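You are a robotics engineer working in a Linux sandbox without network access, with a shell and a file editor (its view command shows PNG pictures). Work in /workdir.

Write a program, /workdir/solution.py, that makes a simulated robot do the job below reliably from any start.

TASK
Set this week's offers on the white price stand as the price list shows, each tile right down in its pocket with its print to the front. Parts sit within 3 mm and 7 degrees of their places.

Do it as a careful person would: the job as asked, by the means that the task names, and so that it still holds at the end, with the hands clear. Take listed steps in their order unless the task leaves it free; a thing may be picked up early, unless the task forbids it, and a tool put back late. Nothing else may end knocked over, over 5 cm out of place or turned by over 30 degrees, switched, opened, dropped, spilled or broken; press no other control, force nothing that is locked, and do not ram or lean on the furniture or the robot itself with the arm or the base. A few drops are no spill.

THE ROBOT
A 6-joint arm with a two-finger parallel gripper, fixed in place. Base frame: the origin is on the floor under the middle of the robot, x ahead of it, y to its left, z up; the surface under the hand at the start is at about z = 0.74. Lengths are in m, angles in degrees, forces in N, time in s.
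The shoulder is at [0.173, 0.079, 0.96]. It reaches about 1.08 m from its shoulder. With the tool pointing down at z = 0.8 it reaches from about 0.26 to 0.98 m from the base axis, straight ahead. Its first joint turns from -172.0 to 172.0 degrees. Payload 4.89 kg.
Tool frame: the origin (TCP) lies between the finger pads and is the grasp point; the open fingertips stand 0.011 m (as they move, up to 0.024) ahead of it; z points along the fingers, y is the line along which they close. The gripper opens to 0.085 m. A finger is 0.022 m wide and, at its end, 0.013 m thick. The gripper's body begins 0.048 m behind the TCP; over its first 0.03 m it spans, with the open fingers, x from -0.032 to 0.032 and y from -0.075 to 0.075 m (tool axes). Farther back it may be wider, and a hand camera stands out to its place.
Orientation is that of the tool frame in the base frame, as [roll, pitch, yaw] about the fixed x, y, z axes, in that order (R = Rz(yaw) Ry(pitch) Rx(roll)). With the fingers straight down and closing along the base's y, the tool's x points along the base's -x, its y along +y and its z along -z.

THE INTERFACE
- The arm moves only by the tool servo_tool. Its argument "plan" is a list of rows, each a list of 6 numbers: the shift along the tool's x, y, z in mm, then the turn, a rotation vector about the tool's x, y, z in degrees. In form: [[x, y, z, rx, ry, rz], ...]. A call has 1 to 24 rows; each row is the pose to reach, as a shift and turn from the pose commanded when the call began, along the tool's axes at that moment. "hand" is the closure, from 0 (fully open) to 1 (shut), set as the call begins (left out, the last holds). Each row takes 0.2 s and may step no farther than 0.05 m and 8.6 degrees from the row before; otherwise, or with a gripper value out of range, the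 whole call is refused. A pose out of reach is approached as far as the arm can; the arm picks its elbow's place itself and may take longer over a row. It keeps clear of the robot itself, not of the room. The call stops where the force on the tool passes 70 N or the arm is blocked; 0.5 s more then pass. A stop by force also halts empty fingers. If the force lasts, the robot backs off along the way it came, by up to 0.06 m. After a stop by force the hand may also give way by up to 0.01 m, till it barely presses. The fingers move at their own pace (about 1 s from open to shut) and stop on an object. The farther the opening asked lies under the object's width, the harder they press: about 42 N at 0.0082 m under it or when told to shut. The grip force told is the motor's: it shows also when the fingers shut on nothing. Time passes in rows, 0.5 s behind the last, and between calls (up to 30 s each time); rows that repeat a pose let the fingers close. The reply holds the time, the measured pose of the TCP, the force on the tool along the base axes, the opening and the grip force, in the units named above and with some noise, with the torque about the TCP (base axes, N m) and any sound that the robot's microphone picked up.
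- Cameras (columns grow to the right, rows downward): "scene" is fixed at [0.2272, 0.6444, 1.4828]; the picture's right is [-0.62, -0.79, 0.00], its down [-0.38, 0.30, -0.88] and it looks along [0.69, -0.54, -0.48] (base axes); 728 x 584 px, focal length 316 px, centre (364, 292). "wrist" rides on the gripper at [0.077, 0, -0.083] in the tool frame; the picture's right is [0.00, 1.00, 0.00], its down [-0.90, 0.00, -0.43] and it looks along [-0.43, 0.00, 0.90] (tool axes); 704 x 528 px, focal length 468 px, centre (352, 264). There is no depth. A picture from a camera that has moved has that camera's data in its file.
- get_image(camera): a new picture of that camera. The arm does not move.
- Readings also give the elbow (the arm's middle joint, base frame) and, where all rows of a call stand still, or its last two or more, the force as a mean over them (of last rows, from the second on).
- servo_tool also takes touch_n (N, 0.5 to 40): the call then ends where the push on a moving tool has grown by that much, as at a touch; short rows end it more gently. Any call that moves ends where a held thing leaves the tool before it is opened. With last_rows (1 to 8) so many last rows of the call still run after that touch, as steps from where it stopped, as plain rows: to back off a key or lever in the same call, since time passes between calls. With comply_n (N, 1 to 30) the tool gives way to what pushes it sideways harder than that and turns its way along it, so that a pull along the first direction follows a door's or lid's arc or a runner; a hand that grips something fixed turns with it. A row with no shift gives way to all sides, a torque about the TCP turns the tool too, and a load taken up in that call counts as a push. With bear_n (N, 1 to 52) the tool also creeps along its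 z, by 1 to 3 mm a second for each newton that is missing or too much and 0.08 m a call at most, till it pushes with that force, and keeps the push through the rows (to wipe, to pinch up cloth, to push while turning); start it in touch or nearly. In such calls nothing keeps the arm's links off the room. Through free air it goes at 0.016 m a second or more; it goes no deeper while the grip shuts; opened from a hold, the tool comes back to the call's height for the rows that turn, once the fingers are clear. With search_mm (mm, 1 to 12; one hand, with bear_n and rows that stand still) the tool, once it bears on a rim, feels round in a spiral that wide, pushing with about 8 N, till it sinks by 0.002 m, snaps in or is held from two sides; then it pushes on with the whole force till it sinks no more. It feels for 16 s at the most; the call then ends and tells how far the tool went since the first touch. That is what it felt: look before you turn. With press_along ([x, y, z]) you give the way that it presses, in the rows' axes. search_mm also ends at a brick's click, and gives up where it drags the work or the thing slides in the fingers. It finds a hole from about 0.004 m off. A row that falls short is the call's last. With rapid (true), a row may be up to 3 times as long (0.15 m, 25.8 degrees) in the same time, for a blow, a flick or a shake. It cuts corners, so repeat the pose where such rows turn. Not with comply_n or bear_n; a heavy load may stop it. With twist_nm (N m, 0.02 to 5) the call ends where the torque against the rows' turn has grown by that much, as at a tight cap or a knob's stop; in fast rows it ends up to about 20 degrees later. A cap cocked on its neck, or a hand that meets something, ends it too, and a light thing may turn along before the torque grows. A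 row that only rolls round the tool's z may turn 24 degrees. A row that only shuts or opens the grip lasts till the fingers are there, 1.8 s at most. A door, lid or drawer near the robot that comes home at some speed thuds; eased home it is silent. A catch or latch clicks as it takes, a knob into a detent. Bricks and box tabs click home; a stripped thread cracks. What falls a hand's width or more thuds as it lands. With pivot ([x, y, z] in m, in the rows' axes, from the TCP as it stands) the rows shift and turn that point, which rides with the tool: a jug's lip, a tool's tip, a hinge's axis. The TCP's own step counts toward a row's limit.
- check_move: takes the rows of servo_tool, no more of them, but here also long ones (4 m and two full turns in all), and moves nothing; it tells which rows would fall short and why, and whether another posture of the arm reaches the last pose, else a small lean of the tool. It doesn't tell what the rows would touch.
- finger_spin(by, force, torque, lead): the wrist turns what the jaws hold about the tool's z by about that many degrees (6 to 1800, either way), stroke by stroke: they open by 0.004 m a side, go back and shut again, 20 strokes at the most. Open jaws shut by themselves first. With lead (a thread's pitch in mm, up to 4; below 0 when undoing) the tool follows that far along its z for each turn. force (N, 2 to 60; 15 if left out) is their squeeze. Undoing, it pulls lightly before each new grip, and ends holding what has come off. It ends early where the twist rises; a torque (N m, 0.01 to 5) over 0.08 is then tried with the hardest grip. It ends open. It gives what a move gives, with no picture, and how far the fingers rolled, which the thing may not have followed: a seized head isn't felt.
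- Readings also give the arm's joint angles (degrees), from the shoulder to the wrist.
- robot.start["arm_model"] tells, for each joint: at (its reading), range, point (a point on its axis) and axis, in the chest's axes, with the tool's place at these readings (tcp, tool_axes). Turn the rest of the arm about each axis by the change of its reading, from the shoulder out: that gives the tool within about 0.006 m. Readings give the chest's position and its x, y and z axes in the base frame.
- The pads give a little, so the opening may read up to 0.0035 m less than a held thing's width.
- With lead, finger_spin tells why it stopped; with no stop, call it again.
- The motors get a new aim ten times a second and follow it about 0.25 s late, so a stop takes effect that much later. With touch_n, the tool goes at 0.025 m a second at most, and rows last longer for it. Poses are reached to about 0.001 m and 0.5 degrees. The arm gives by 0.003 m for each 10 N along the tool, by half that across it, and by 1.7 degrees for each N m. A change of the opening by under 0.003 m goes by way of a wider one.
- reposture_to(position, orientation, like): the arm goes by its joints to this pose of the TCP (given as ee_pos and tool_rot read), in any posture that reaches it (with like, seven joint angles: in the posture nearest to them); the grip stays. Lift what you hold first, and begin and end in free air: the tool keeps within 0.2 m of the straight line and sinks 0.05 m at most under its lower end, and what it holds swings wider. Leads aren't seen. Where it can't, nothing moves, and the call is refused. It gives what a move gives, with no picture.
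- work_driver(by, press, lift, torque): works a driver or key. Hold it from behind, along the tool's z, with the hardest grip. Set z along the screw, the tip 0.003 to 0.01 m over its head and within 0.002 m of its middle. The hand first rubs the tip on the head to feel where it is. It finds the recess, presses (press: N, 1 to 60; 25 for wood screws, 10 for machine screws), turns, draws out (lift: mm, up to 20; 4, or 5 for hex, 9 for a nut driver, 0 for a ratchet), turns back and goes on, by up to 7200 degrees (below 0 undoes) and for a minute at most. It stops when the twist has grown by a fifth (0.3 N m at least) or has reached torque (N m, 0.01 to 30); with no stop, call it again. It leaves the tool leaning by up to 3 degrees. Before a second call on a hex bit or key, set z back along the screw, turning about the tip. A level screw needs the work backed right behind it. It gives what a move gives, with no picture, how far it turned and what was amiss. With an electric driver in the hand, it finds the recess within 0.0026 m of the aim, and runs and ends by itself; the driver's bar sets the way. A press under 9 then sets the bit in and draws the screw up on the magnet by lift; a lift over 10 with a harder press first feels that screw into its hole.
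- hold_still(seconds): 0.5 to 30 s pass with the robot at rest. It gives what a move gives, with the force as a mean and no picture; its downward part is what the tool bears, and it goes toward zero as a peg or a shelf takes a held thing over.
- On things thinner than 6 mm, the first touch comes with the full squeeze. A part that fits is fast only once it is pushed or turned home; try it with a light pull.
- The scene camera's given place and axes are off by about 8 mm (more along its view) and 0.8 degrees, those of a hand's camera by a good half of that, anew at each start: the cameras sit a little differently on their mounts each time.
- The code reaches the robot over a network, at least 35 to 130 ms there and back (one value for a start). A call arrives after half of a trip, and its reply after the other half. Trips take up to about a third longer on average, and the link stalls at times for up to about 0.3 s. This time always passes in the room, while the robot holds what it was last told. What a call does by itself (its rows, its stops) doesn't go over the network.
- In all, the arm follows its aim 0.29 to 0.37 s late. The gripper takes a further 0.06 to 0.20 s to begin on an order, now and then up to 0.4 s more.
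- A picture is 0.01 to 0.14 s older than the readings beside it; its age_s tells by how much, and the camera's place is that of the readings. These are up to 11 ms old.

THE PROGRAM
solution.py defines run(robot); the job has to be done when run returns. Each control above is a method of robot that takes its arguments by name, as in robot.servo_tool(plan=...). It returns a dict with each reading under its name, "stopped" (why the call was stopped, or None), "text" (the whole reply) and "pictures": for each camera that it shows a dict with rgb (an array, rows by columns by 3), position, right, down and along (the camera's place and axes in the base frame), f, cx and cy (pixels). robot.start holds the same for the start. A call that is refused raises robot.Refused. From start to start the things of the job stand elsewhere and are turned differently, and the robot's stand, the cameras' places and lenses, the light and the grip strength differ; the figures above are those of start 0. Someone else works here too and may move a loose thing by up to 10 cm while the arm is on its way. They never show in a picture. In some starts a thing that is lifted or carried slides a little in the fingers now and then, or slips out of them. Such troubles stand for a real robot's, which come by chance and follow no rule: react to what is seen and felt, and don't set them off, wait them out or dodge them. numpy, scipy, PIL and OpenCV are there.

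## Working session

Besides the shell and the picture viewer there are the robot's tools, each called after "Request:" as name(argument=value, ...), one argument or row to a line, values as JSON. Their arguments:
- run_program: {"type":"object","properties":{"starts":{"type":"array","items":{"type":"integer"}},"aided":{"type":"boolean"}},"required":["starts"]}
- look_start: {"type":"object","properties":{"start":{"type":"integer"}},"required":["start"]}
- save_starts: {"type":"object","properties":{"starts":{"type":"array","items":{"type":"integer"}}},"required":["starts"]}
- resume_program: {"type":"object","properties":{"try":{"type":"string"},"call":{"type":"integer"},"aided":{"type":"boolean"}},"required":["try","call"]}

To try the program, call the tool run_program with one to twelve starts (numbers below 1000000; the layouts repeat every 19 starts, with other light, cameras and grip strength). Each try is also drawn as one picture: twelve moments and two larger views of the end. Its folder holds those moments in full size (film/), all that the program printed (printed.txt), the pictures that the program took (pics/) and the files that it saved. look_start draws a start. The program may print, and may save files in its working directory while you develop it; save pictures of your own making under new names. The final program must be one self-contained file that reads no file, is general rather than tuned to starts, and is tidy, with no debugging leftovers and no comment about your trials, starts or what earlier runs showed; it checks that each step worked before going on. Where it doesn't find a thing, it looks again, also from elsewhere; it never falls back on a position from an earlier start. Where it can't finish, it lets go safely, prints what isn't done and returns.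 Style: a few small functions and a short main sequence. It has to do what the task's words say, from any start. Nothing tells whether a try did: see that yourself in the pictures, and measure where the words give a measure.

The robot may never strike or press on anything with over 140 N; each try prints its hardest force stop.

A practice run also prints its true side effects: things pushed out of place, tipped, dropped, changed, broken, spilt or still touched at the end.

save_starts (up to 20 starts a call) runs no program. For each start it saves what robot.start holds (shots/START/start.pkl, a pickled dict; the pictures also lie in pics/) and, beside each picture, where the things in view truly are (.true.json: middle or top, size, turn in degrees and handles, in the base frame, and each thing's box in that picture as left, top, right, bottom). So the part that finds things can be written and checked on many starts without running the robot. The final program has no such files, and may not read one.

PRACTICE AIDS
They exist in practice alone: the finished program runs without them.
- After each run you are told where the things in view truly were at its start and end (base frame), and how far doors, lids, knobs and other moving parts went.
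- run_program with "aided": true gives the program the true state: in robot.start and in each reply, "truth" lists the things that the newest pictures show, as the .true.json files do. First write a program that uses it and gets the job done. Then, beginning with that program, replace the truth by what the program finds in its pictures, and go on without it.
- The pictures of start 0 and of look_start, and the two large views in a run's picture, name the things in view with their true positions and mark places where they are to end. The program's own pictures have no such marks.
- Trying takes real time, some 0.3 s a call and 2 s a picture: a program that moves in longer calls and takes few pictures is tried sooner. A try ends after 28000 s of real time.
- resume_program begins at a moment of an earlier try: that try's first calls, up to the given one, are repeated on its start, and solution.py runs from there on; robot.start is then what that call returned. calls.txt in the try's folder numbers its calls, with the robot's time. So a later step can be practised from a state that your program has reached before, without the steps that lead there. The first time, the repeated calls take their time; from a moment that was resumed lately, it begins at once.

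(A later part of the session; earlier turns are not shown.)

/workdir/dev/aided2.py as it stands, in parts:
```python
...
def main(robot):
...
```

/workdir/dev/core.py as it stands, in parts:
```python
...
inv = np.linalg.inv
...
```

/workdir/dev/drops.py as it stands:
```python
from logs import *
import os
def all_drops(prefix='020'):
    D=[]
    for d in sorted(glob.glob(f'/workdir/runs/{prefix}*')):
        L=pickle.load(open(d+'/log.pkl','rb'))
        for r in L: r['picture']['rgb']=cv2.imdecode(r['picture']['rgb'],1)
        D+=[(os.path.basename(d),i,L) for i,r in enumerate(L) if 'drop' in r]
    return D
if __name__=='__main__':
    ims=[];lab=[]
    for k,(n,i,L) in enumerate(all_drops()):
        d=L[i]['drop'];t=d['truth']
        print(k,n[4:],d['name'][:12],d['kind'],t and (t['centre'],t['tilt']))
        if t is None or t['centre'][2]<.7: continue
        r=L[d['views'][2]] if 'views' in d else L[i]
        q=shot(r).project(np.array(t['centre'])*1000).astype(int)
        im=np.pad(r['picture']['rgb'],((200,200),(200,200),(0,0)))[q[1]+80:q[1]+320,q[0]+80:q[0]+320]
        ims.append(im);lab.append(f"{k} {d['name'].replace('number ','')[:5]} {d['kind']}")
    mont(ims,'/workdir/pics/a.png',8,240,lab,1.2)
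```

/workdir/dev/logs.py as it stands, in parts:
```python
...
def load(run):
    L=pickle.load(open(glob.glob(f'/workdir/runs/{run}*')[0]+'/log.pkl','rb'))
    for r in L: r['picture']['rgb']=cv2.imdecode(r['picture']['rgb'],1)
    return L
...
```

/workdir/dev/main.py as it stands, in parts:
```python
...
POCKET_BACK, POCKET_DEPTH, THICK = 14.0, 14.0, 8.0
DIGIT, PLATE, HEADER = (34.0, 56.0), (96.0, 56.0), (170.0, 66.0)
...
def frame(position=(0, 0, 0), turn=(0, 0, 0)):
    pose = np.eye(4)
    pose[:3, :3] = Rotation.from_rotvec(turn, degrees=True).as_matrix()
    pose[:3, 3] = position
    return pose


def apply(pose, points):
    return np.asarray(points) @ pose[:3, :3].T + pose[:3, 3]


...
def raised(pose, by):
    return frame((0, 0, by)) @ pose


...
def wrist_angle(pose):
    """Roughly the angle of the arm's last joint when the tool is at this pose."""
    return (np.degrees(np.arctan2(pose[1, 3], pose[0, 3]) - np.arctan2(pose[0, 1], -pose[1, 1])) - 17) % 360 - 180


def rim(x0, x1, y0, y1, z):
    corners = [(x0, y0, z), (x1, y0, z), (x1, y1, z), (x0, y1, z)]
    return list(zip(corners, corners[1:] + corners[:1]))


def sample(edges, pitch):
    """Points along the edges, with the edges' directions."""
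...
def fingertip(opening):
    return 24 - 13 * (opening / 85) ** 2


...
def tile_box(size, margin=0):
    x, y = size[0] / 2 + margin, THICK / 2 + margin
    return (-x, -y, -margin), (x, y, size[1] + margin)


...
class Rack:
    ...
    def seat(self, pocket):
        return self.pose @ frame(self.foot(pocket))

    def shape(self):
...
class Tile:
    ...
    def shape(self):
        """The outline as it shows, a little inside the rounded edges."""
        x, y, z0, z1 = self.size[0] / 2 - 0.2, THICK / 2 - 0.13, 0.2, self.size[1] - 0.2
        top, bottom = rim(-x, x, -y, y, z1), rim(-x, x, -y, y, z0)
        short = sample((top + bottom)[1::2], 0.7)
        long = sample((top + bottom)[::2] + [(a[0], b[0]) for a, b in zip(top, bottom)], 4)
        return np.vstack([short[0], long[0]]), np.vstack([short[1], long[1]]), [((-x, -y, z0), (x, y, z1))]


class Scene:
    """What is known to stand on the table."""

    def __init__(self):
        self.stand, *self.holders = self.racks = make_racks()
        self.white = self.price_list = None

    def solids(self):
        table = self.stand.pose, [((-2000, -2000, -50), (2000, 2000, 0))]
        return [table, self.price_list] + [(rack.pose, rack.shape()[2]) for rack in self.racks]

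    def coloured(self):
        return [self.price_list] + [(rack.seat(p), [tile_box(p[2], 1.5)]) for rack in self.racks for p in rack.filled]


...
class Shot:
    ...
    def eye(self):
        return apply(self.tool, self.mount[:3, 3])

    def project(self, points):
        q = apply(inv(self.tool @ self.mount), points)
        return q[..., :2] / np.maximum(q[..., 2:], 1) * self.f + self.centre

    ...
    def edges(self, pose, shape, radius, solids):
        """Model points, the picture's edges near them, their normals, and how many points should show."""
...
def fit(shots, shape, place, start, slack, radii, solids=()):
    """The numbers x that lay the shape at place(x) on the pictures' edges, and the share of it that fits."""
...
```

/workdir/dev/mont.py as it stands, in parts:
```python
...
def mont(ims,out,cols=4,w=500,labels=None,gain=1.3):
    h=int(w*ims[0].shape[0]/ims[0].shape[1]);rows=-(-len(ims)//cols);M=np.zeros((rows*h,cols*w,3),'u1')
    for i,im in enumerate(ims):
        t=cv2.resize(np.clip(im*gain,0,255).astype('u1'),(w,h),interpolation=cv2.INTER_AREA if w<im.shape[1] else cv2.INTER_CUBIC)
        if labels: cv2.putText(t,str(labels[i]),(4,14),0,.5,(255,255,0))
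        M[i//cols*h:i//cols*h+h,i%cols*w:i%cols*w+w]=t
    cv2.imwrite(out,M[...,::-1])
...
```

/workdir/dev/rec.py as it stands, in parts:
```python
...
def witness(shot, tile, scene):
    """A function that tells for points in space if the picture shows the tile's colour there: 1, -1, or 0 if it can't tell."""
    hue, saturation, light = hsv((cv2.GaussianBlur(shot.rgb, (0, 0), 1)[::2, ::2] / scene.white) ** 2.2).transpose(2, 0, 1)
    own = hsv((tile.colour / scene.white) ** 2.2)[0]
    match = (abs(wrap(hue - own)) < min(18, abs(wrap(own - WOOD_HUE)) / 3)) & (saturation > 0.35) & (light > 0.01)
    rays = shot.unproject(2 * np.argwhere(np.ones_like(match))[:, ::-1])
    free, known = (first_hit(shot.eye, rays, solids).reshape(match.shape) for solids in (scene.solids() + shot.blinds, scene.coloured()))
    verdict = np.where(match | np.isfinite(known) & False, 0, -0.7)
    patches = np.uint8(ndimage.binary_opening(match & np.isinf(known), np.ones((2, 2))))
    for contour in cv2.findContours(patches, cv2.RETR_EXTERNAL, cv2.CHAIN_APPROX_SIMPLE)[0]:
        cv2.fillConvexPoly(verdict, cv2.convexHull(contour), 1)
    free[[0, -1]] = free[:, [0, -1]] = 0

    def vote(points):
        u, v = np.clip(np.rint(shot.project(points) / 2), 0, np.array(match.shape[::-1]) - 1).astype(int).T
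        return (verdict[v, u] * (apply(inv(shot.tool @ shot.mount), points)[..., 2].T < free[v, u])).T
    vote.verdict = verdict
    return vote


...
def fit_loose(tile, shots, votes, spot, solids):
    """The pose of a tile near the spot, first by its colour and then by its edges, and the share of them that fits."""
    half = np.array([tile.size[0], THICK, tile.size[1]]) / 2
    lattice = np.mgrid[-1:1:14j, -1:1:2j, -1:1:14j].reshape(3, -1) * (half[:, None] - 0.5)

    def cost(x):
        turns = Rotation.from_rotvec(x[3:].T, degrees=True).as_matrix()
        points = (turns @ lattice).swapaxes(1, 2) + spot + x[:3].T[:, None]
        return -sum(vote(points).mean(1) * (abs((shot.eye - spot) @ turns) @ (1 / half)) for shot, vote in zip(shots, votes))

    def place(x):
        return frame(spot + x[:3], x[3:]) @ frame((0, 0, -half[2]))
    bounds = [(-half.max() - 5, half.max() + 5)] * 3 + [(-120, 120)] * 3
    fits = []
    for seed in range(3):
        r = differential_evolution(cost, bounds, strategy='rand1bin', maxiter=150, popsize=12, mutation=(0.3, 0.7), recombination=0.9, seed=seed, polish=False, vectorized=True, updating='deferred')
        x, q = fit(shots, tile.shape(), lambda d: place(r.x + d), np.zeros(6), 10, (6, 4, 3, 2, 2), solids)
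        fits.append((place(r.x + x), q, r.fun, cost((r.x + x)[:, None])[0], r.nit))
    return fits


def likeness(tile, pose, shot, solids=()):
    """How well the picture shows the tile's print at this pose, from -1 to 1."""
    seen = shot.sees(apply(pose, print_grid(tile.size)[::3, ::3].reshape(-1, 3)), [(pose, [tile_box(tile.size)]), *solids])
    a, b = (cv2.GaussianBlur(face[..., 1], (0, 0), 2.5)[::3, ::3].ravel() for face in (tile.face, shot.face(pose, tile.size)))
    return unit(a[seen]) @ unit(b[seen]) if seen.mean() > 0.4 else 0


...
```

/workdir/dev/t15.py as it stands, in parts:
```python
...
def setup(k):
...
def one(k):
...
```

View /workdir/pics/a.png

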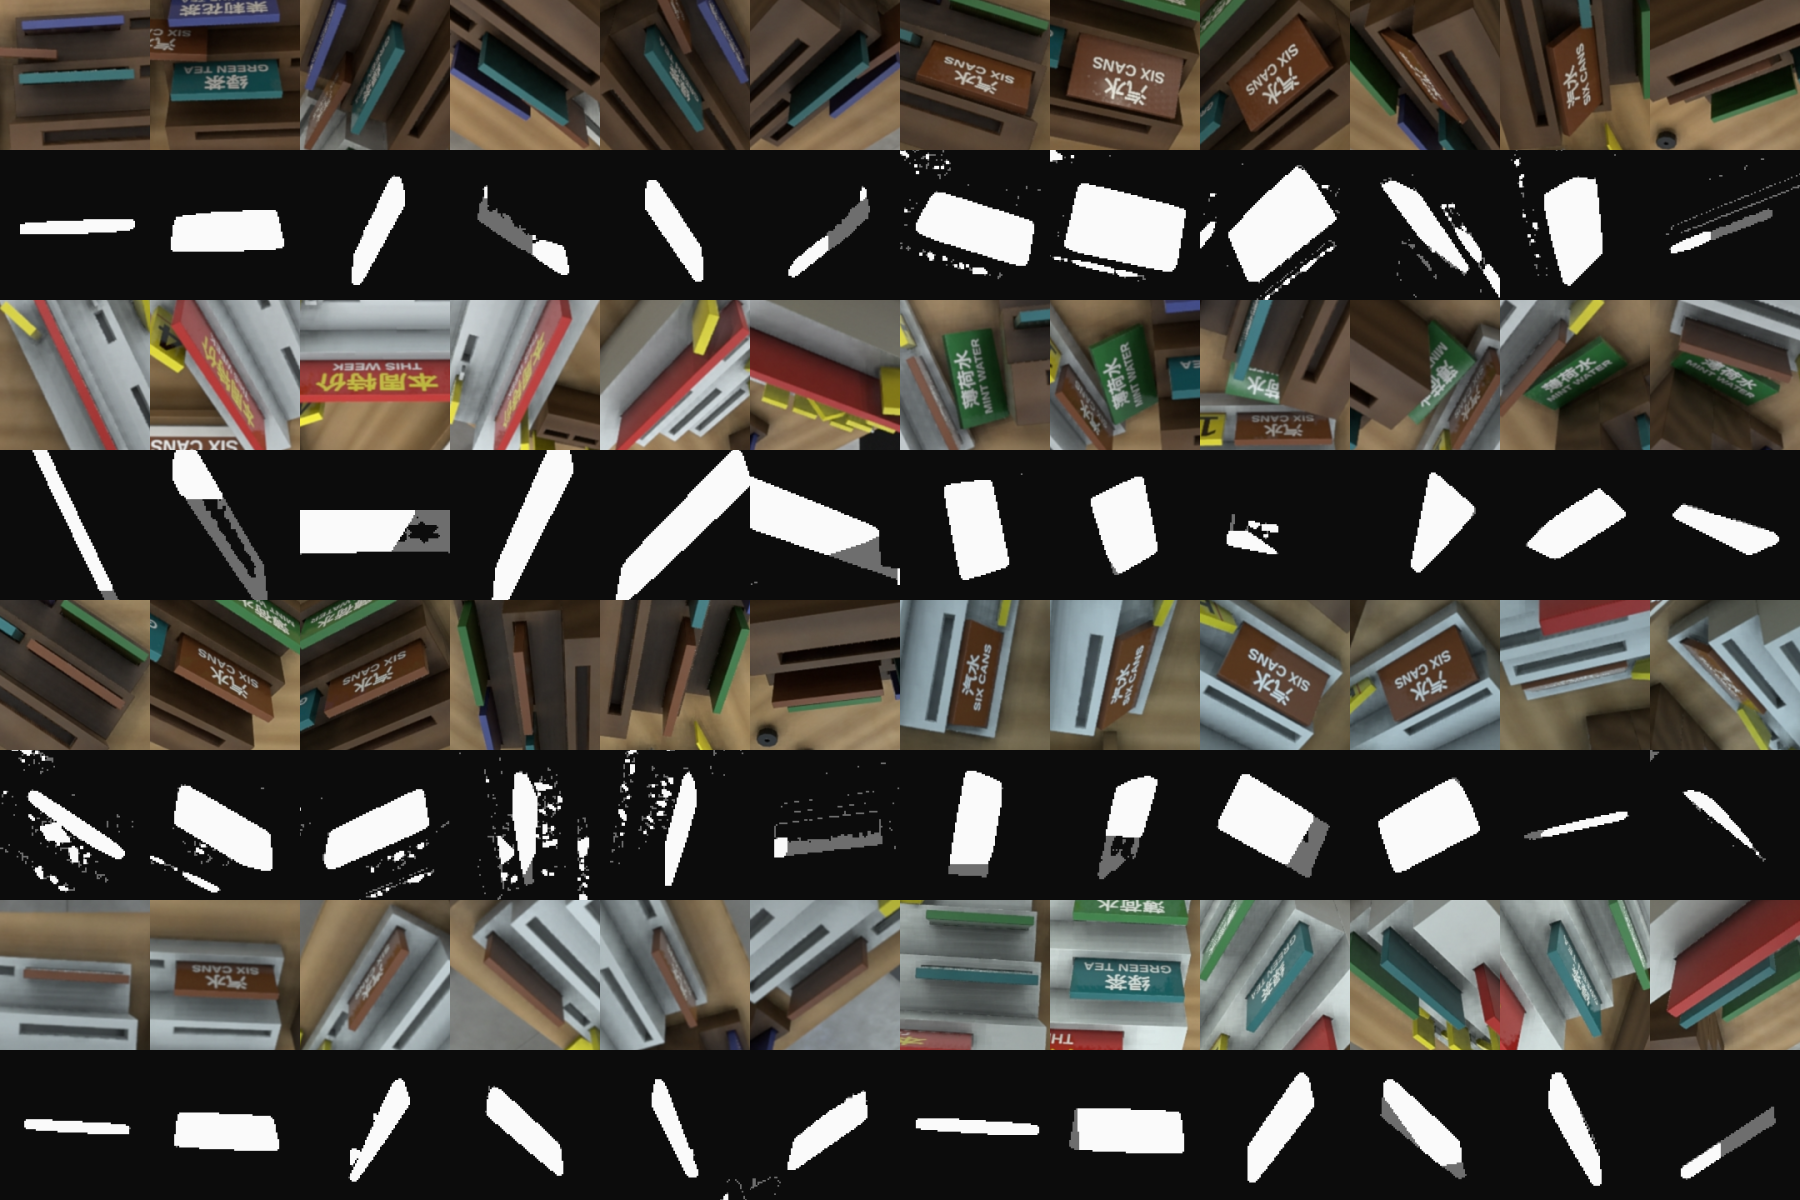

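```bash
cd /workdir; time python3 dev/t15.py 4,5,10,11,15,16,21,22,28,32,33,38,39,44
```

```text
4 six cans n spot  16 1.1 | e0.8 q0.88 -159/-154 | e0.8 q0.88 -160/-154 | e0.8 q0.88 -159/-154 | [0.84 0.04]
5 green tea  spot  15 0.6 | e0.3 q0.95 -114/-104 | e0.3 q0.95 -113/-104 | e0.3 q0.95 -114/-104 | [0.94 0.2 ]
10 six cans n spot   8 1.9 | e4.3 q0.47 -299/-284 | e4.3 q0.47 -298/-284 | e4.0 q0.58 -298/-282 | [0.36 0.22]
11 green tea  spot   9 0.6 | e1.6 q0.92 -114/-110 | e1.6 q0.92 -113/-110 | e1.6 q0.92 -114/-110 | [0.98 0.38]
15 offer head spot  31 0.4 | e0.8 q0.93 -125/-120 | e0.8 q0.93 -126/-120 | e0.8 q0.93 -125/-120 | [0.97 0.27]
16 mint water spot   7 1.9 | e1.3 q0.88 -308/-302 | e1.3 q0.88 -310/-302 | e1.3 q0.88 -309/-302 | [0.95 0.  ]
21 six cans n spot   6 0.9 | e3.1 q0.36 -123/-118 | e3.1 q0.35 -123/-118 | e3.1 q0.36 -122/-118 | [0.48 0.25]
22 green tea  spot   9 0.9 | e1.4 q0.94 -143/-134 | e1.3 q0.94 -145/-134 | e1.3 q0.94 -143/-134 | [0.97 0.3 ]
28 green tea  spot   8 0.9 | e0.5 q0.91 -170/-164 | e0.5 q0.91 -173/-164 | e0.5 q0.91 -173/-164 | [0.22 0.2 ]
32 six cans n spot  12 1.3 | e2.3 q0.57 -228/-211 | e2.3 q0.57 -229/-211 | e2.3 q0.57 -228/-211 | [0.43 0.31]
33 green tea  spot   9 0.6 | e1.8 q0.85 -124/-119 | e1.8 q0.85 -124/-119 | e1.8 q0.85 -123/-119 | [0.94 0.23]
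38 six cans n spot   8 1.0 | e1.2 q0.88 -179/-165 | e10.0 q0.40 -176/-174 | e1.2 q0.88 -177/-165 | [0.96 0.34]
39 green tea  spot  13 0.9 | e0.8 q0.91 -164/-149 | e0.8 q0.91 -167/-149 | e0.8 q0.91 -165/-149 | [0.98 0.16]
44 six cans n spot  17 0.9 | e0.5 q0.91 -139/-126 | e0.5 q0.92 -141/-126 | e0.5 q0.91 -140/-126 | [0.94 0.34]
real	1m51.432s
user	3m26.612s
sys	0m5.038s
```

```bash
cd /workdir; python3 - <<'E'
s=open('dev/rec.py').read()
i=s.index("    fits = []");j=s.index("def likeness")
s=s[:i]+'''    rough = differential_evolution(cost, bounds, strategy='rand1bin', maxiter=200, popsize=15, mutation=(0.3, 0.7), recombination=0.9,
                                   polish=False, vectorized=True, updating='deferred').x
    starts = np.random.normal(0, 2, (12, 6))
    fits = [fit(shots, tile.shape(), lambda x: place(rough + x), start, 10, (4, 3, 2, 2), solids) for start in starts]
    x, quality = max(fits, key=lambda f: f[1])
    return [(place(rough + x), quality, np.mean([f[1] > quality - .03 for f in fits]) * 100, cost((rough + x)[:, None])[0])]


'''+s[j:]
open('dev/rec.py','w').write(s)
E
time python3 dev/t15.py 10,21,32,38,28,42,19,26
```

```text
10 six cans n spot   8 1.9 | e6.0 q0.50 17/-268 | [0.34 0.25]
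21 six cans n spot   6 0.9 | e1.1 q0.40 33/-109 | [0.53 0.33]
32 six cans n spot  12 1.3 | e0.8 q0.82 42/-213 | [0.92 0.06]
38 six cans n spot   8 1.0 | e1.2 q0.88 50/-165 | [0.96 0.34]
28 green tea  spot   8 0.9 | e0.5 q0.92 67/-164 | [0.22 0.2 ]
42 number eig spot   6 3.6 | e0.6 q0.90 58/-296 | [0.93 0.46]
19 number eig spot   6 3.4 | e2.0 q0.64 17/-262 | [0.58 0.46]
26 number fiv spot  16 2.9 | e0.7 q0.96 58/-136 | [0.98 0.31]
real	0m59.663s
user	1m46.201s
sys	0m3.399s
```

```bash
cd /workdir; cat > dev/t17.py <<'E'
from t15 import *
def row(k):
    _,txt,pose,_=one(k);print(txt)
    ims=[]
    sc,tile,d,shots=setup(k);c=np.array(d['truth']['centre'])*1000
    for s in shots[:6]:
        q=s.project(c).astype(int);im=np.pad(s.rgb,((200,200),(200,200),(0,0)))[q[1]+120:q[1]+280,q[0]+120:q[0]+280]
        im=cv2.resize(im*1.5,None,fx=2,fy=2,interpolation=2)
        p,e,n,_=s.edges(pose,tile.shape(),2,sc.solids())
        for a in s.project(apply(pose,p)): cv2.circle(im,tuple(((a-q+80)*2+.5).round().astype(int).tolist()),0,(0,255,255),1)
        ims.append(im)
    return ims
mont(sum(mp.Pool(2).map(row,list(map(int,sys.argv[1].split(',')))),[]),'pics/a.png',6,320,None,1)
E
python3 dev/t17.py 10,21,19
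```

```text
21 six cans n spot   6 0.9 | e1.2 q0.40 33/-110 | [0.53 0.33]
10 six cans n spot   8 1.9 | e2.1 q0.61 25/-282 | [0.94 0.  ]
19 number eig spot   6 3.4 | e1.9 q0.65 33/-261 | [0.58 0.47]
```

View /workdir/pics/a.png

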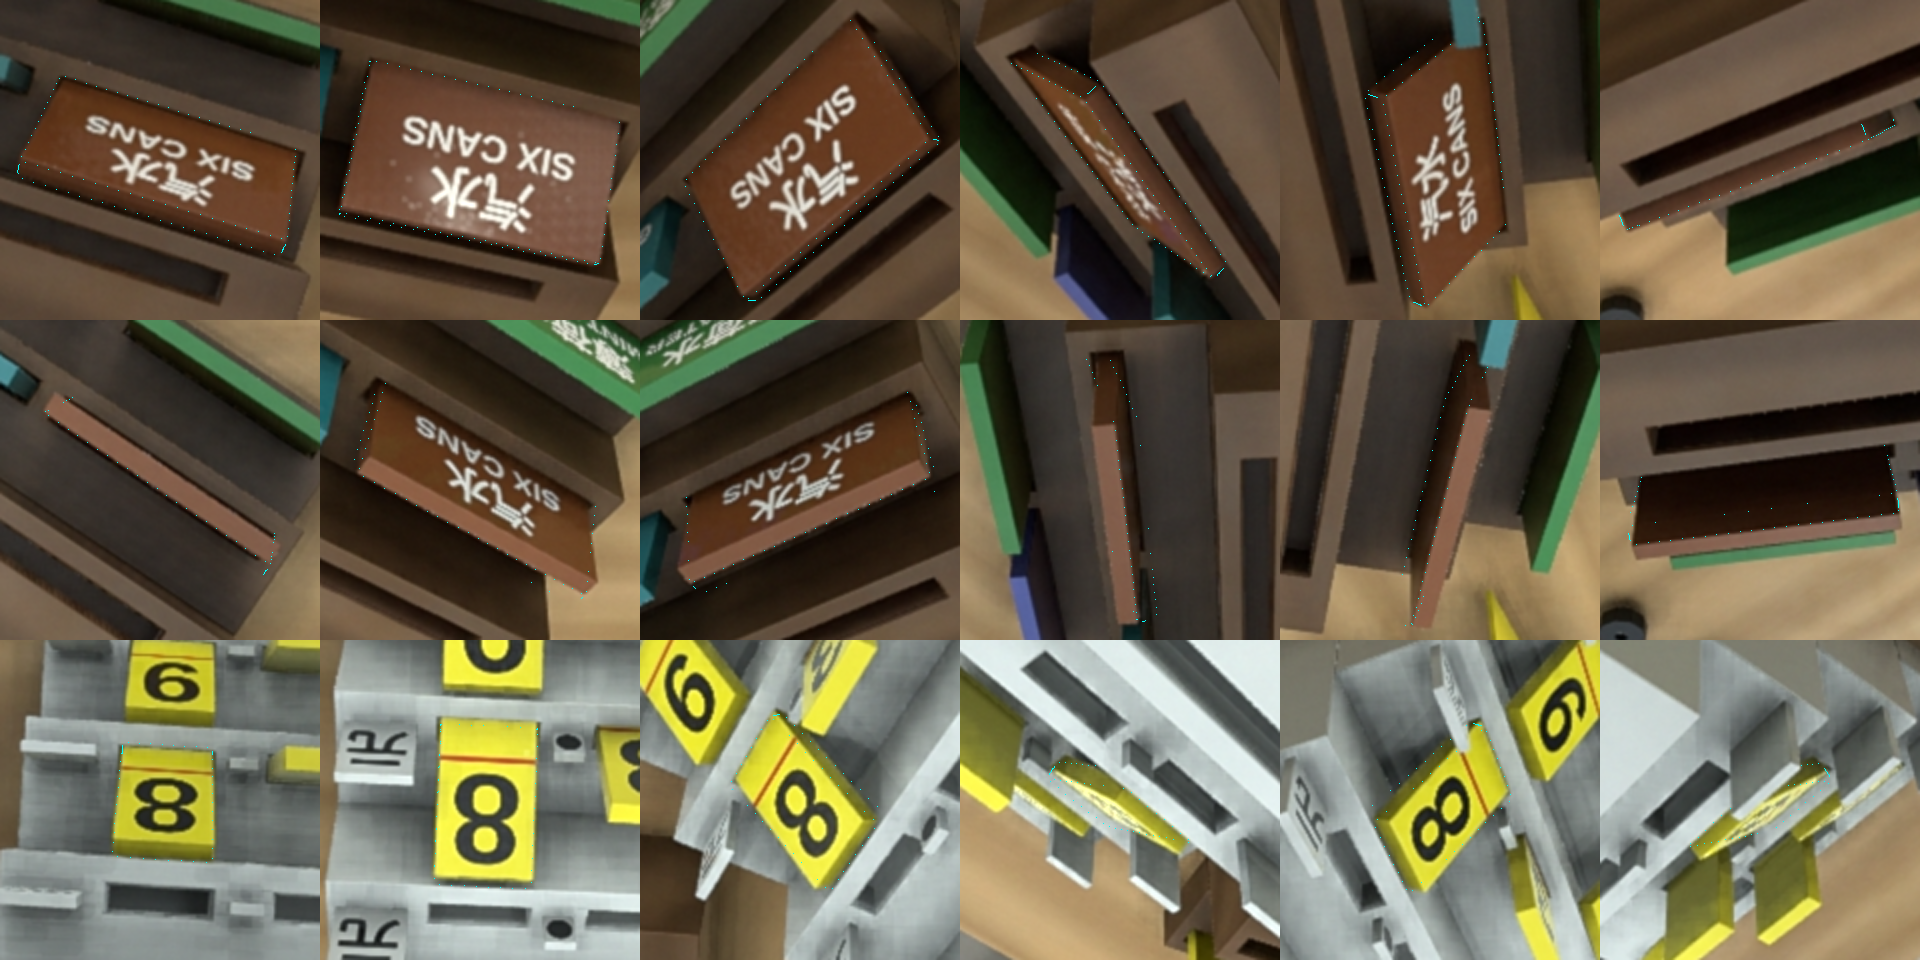

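```bash
cd /workdir; python3 - <<'E'
s=open('dev/rec.py').read()
i=s.index("    rough = diff");j=s.index("def likeness")
s=s[:i]+'''    fits = []
    for _ in range(4):
        rough = differential_evolution(cost, bounds, strategy='rand1bin', maxiter=150, popsize=12, mutation=(0.3, 0.7), recombination=0.9,
                                       polish=False, vectorized=True, updating='deferred').x
        fits += [fit(shots, tile.shape(), place, rough + np.random.normal(0, 1.5, 6), 1e4, (radius, 4, 2, 2), solids) for radius in (4, 6, 8)]
    x, quality = max(fits, key=lambda f: f[1])
    return [(place(x), quality, np.mean([f[1] > quality - .03 for f in fits]) * 100, cost(x[:, None])[0])]


'''+s[j:]
s=s.replace("np.where(match | np.isfinite(known) & False, 0, -0.7)","np.where(match, 0, -0.7)")
s+='''

def clearance(poses, boxes, solids):
    """For each pose, a lower bound of the gap between the boxes that it carries and the solids."""
    gaps = np.full(len(poses), np.inf)
    middle, half = np.mean(boxes, 1).T, np.ptp(boxes, axis=1).T / 2
    for base, others in solids:
        turn, shift = np.split((inv(base) @ poses)[:, :3], [3], 2)
        axes = np.hstack([turn.swapaxes(1, 2), turn * 0 + np.eye(3)] + [np.cross(axis, turn.swapaxes(1, 2)) for axis in np.eye(3)])
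        at, radius = axes @ (turn @ middle + shift), abs(axes @ turn) @ half
        for other in others:
            apart = abs(at - axes @ np.mean(other, 0)[:, None]) - radius - abs(axes) @ np.ptp(other, axis=0)[:, None] / 2
            gaps = np.minimum(gaps, apart.max(1).min(1))
    return gaps


def hand_boxes(width):
    """The fingers opened round this width; then the palm, body, camera and wrist."""
    w, tip = width / 2 + 3, fingertip(width)
    left = [((-11, w, -200), (11, w + 13, tip)), ((-18, w, -200), (18, w + 38, tip - 29.5))]
    rest = [((-20, -w, -200), (20, w, tip - 40)), ((-38, -w - 42, -200), (38, w + 42, -48)),
            ((0, -45, -200), (105, 45, -62)), ((-65, -65, -330), (65, 65, -150))]
    return left + [((a[0], -b[1], a[2]), (b[0], -a[1], b[2])) for a, b in left] + rest


def pinches(tile, axis, count=30000):
    """Random grasps that close along one of the tile's axes, as tool poses in its frame, and the pads' area on the tile."""
    low, high = np.array(tile_box(tile.size))
    tip, along = fingertip((high - low)[axis]), np.eye(3)[axis]
    grasps = np.tile(np.eye(4), (count, 1, 1))
    z = np.cross(along, np.random.normal(size=(count, 3)))
    z /= norm(z, axis=1, keepdims=True)
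    y = along * np.random.choice((-1, 1), (count, 1))
    grasps[:, :3, :3] = np.dstack([np.cross(y, z), y, z])
    on_tile = np.where(along, (low + high) / 2, np.random.uniform(low, high, (count, 3)))
    on_pad = np.random.uniform((-10, 0, tip - 12), (10, 0, tip), (count, 3))
    grasps[:, :3, 3] = on_tile - np.einsum('nij,nj->ni', grasps[:, :3, :3], on_pad)
    pad = (grasps @ np.mgrid[-10:11:2, :1, tip - 29:tip:2, 1:2].reshape(4, -1))[:, :3].swapaxes(1, 2)
    return grasps, 4 * ((pad > low) & (pad < high)).all(2).sum(1)


def stances(tile):
    """The ways in which a tile can stand in a wide pocket, each with the number of quarter turns it is from upright."""
    for angle, quarters in ((0, 0), (90, 1), (-90, 1), (180, 2)):
        for facing in (0, 180):
            turn = frame(turn=(0, 0, facing)) @ frame(turn=(0, angle, 0)) @ frame((0, 0, -tile.size[1] / 2))
            yield quarters, raised(turn, tile.size[1 - quarters % 2] / 2)


def ease_of(poses, width, solids):
    """How well the hand fits at each pose: above zero where it is possible."""
    lean = np.degrees(np.arccos(-poses[:, 2, 2].clip(-1, 1)))
    score = np.minimum((62 - lean) / 25, 1) * (abs(wrist_angle(poses.transpose(1, 2, 0))) < 150)
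    score[score > 0] *= np.minimum(clearance(poses[score > 0], hand_boxes(width), solids) - 0.5, 5) / 5
    return np.maximum(score, 0)


def plans(tile, pose, sure, scene):
    solids = scene.solids()
    stops = [(0, scene.stand, tile.goal, frame())] * sure
    stops += [(1 + quarters * sure, rack, pocket, stance) for rack in scene.racks for pocket in set(rack.pockets) - rack.filled
              if pocket[2] == HEADER for quarters, stance in stances(tile)]
    found = []
    for axis, width in enumerate((tile.size[0], THICK, tile.size[1])):
        if width < 75:
            grasps, area = pinches(tile, axis)
            score = np.clip((area - 20) / 200, 0, 1) * ease_of(pose @ grasps, width, solids)
            score[score > 0] *= clearance(grasps[score > 0], hand_boxes(width)[4:], [(frame(), [tile_box(tile.size)])]) > 0
            best = np.argsort(-score)[:2000]
            grasps, score = grasps[best], score[best]
            for left, rack, pocket, stance in stops:
                both = score * ease_of(rack.seat(pocket) @ stance @ grasps, width, solids)
                found += [(both[i] / 8 ** left, left, both[i], area[best[i]], width, grasps[i], rack, pocket, stance) for i in np.argsort(-both)[:3] if both[i] > 0]
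    return sorted(found, key=lambda plan: -plan[0])
'''
open('dev/rec.py','w').write(s)
s=open('dev/main.py').read()
i=s.index('''        """The outline as it shows''');j=s.index('class Scene')
s=s[:i]+'''        """The outline as it shows, a little inside the rounded edges."""
        (x0, y0, z0), (x1, y1, z1) = box = tile_box(self.size, -0.2)
        top, bottom = rim(x0, x1, y0, y1, z1), rim(x0, x1, y0, y1, z0)
        return (*sample(top + bottom + [(a[0], b[0]) for a, b in zip(top, bottom)], 2), [box])


'''+s[j:]
open('dev/main.py','w').write(s)
E
cat > dev/t18.py <<'E'
from t15 import *
P=pickle.load(open('/workdir/dev/poses.pkl','rb'))
def lean(p): return np.degrees(np.arccos(-p[2,2]))
def go(k):
    sc,tile,d,shots=setup(k);pose,lk=P[k];t=time.time();out=f"{k} {d['name'][:10]:10} tilt {d['truth']['tilt']:2}"
    sure=bool(lk>.65)
    for _ in range(4):
        F=plans(tile,pose,sure,sc)
        if not F: out+=' NONE';break
        _,left,s,area,w,g,rack,pocket,st=F[0]
        out+=f" | w{w:.0f} a{area} s{s:.2f} {lean(pose@g):.0f}>{lean(rack.seat(pocket)@st@g):.0f} left{left}"
        if left==0: break
        pose,sure=rack.seat(pocket)@st,True
    return out+f' t{time.time()-t:.0f}'
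if __name__=='__main__':
    K=[int(a) for a in sys.argv[1].split(',')] if len(sys.argv)>1 else sorted(P)
    print('\n'.join(mp.Pool(2).map(go,K,1)))
E
timeout 570 python3 dev/t15.py | awk '{q=$0; sub(/.*\| e/,"e",q); printf "%s %s;  ", $1, q; if (NR%3==0) print ""}'
```

```text
0 e0.6 q0.90 100/-563 | [0.42 0.  ] t 6 1 12 1;  1 e0.5 q0.88 42/-201 | [0.98 0.33] t 7 1 12 1;  2 e0.5 q0.93 83/-215 | [0.93 0.5 ];  
3 e0.4 q0.92 83/-139 | [0.94 0.31];  4 e0.7 q0.86 58/-153 | [0.84 0.04];  5 e0.4 q0.93 92/-103 | [0.95 0.21];  
6 e1.5 q0.85 100/-369 | [0.93 0.33];  7 e1.1 q0.85 75/-214 | [0.94 0.34];  8 e1.4 q0.85 58/-157 | [0.97 0.56];  
9 e1.0 q0.90 33/-82 | [0.94 0.27];  10 e4.0 q0.59 8/-281 | [0.37 0.21];  11 e1.6 q0.89 100/-110 | [0.98 0.38];  
12 e1.0 q0.88 67/-200 | [0.98 0.35];  13 e1.0 q0.92 83/-194 | [0.95 0.23];  14 e1.1 q0.89 83/-220 | [0.94 0.4 ];  
15 e0.8 q0.92 67/-120 | [0.97 0.26];  16 e1.3 q0.90 92/-304 | [0.95 0.  ];  17 e1.1 q0.88 92/-353 | [0.9  0.45];  
18 e0.9 q0.89 8/-346 | [0.93 0.37];  19 e1.6 q0.89 25/-264 | [0.93 0.56];  20 e40.4 q0.53 17/-333 | [0.46 0.18];  
21 e0.9 q0.45 50/-110 | [0.52 0.33];  22 e1.4 q0.92 75/-134 | [0.97 0.3 ];  23 e0.4 q0.85 100/-561 | [0.28 0.  ];  
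24 e0.7 q0.86 17/-195 | [0.94 0.39];  25 e0.5 q0.91 42/-164 | [0.98 0.47];  26 e0.7 q0.92 67/-137 | [0.98 0.31];  
27 e0.3 q0.90 100/-508 | [0.22 0.  ];  28 e0.5 q0.93 83/-164 | [0.22 0.2 ];  29 e1.0 q0.96 100/-268 | [0.86 0.24];  
30 e1.3 q0.90 75/-341 | [0.93 0.34];  32 e0.9 q0.80 8/-214 | [0.91 0.06];  33 e1.7 q0.85 33/-119 | [0.94 0.23];  
34 e0.9 q0.85 100/-571 | [0.01 0.  ];  35 e1.3 q0.81 92/-94 | [0.97 0.31];  36 e1.1 q0.85 75/-236 | [0.95 0.46];  
37 e16.1 q0.31 50/-444 | [0.13 0.12];  38 e1.2 q0.89 75/-164 | [0.96 0.34];  39 e0.8 q0.89 67/-149 | [0.98 0.16];  
40 e0.8 q0.87 100/-517 | [0.93 0.16];  41 e0.6 q0.93 42/-92 | [0.59 0.31];  42 e3.3 q0.57 42/-296 | [0.56 0.38];  
43 e36.3 q0.48 17/-333 | [0.43 0.24];  44 e0.5 q0.91 75/-127 | [0.95 0.34];  45 e0.4 q0.91 25/-277 | [0.91 0.02];  
```

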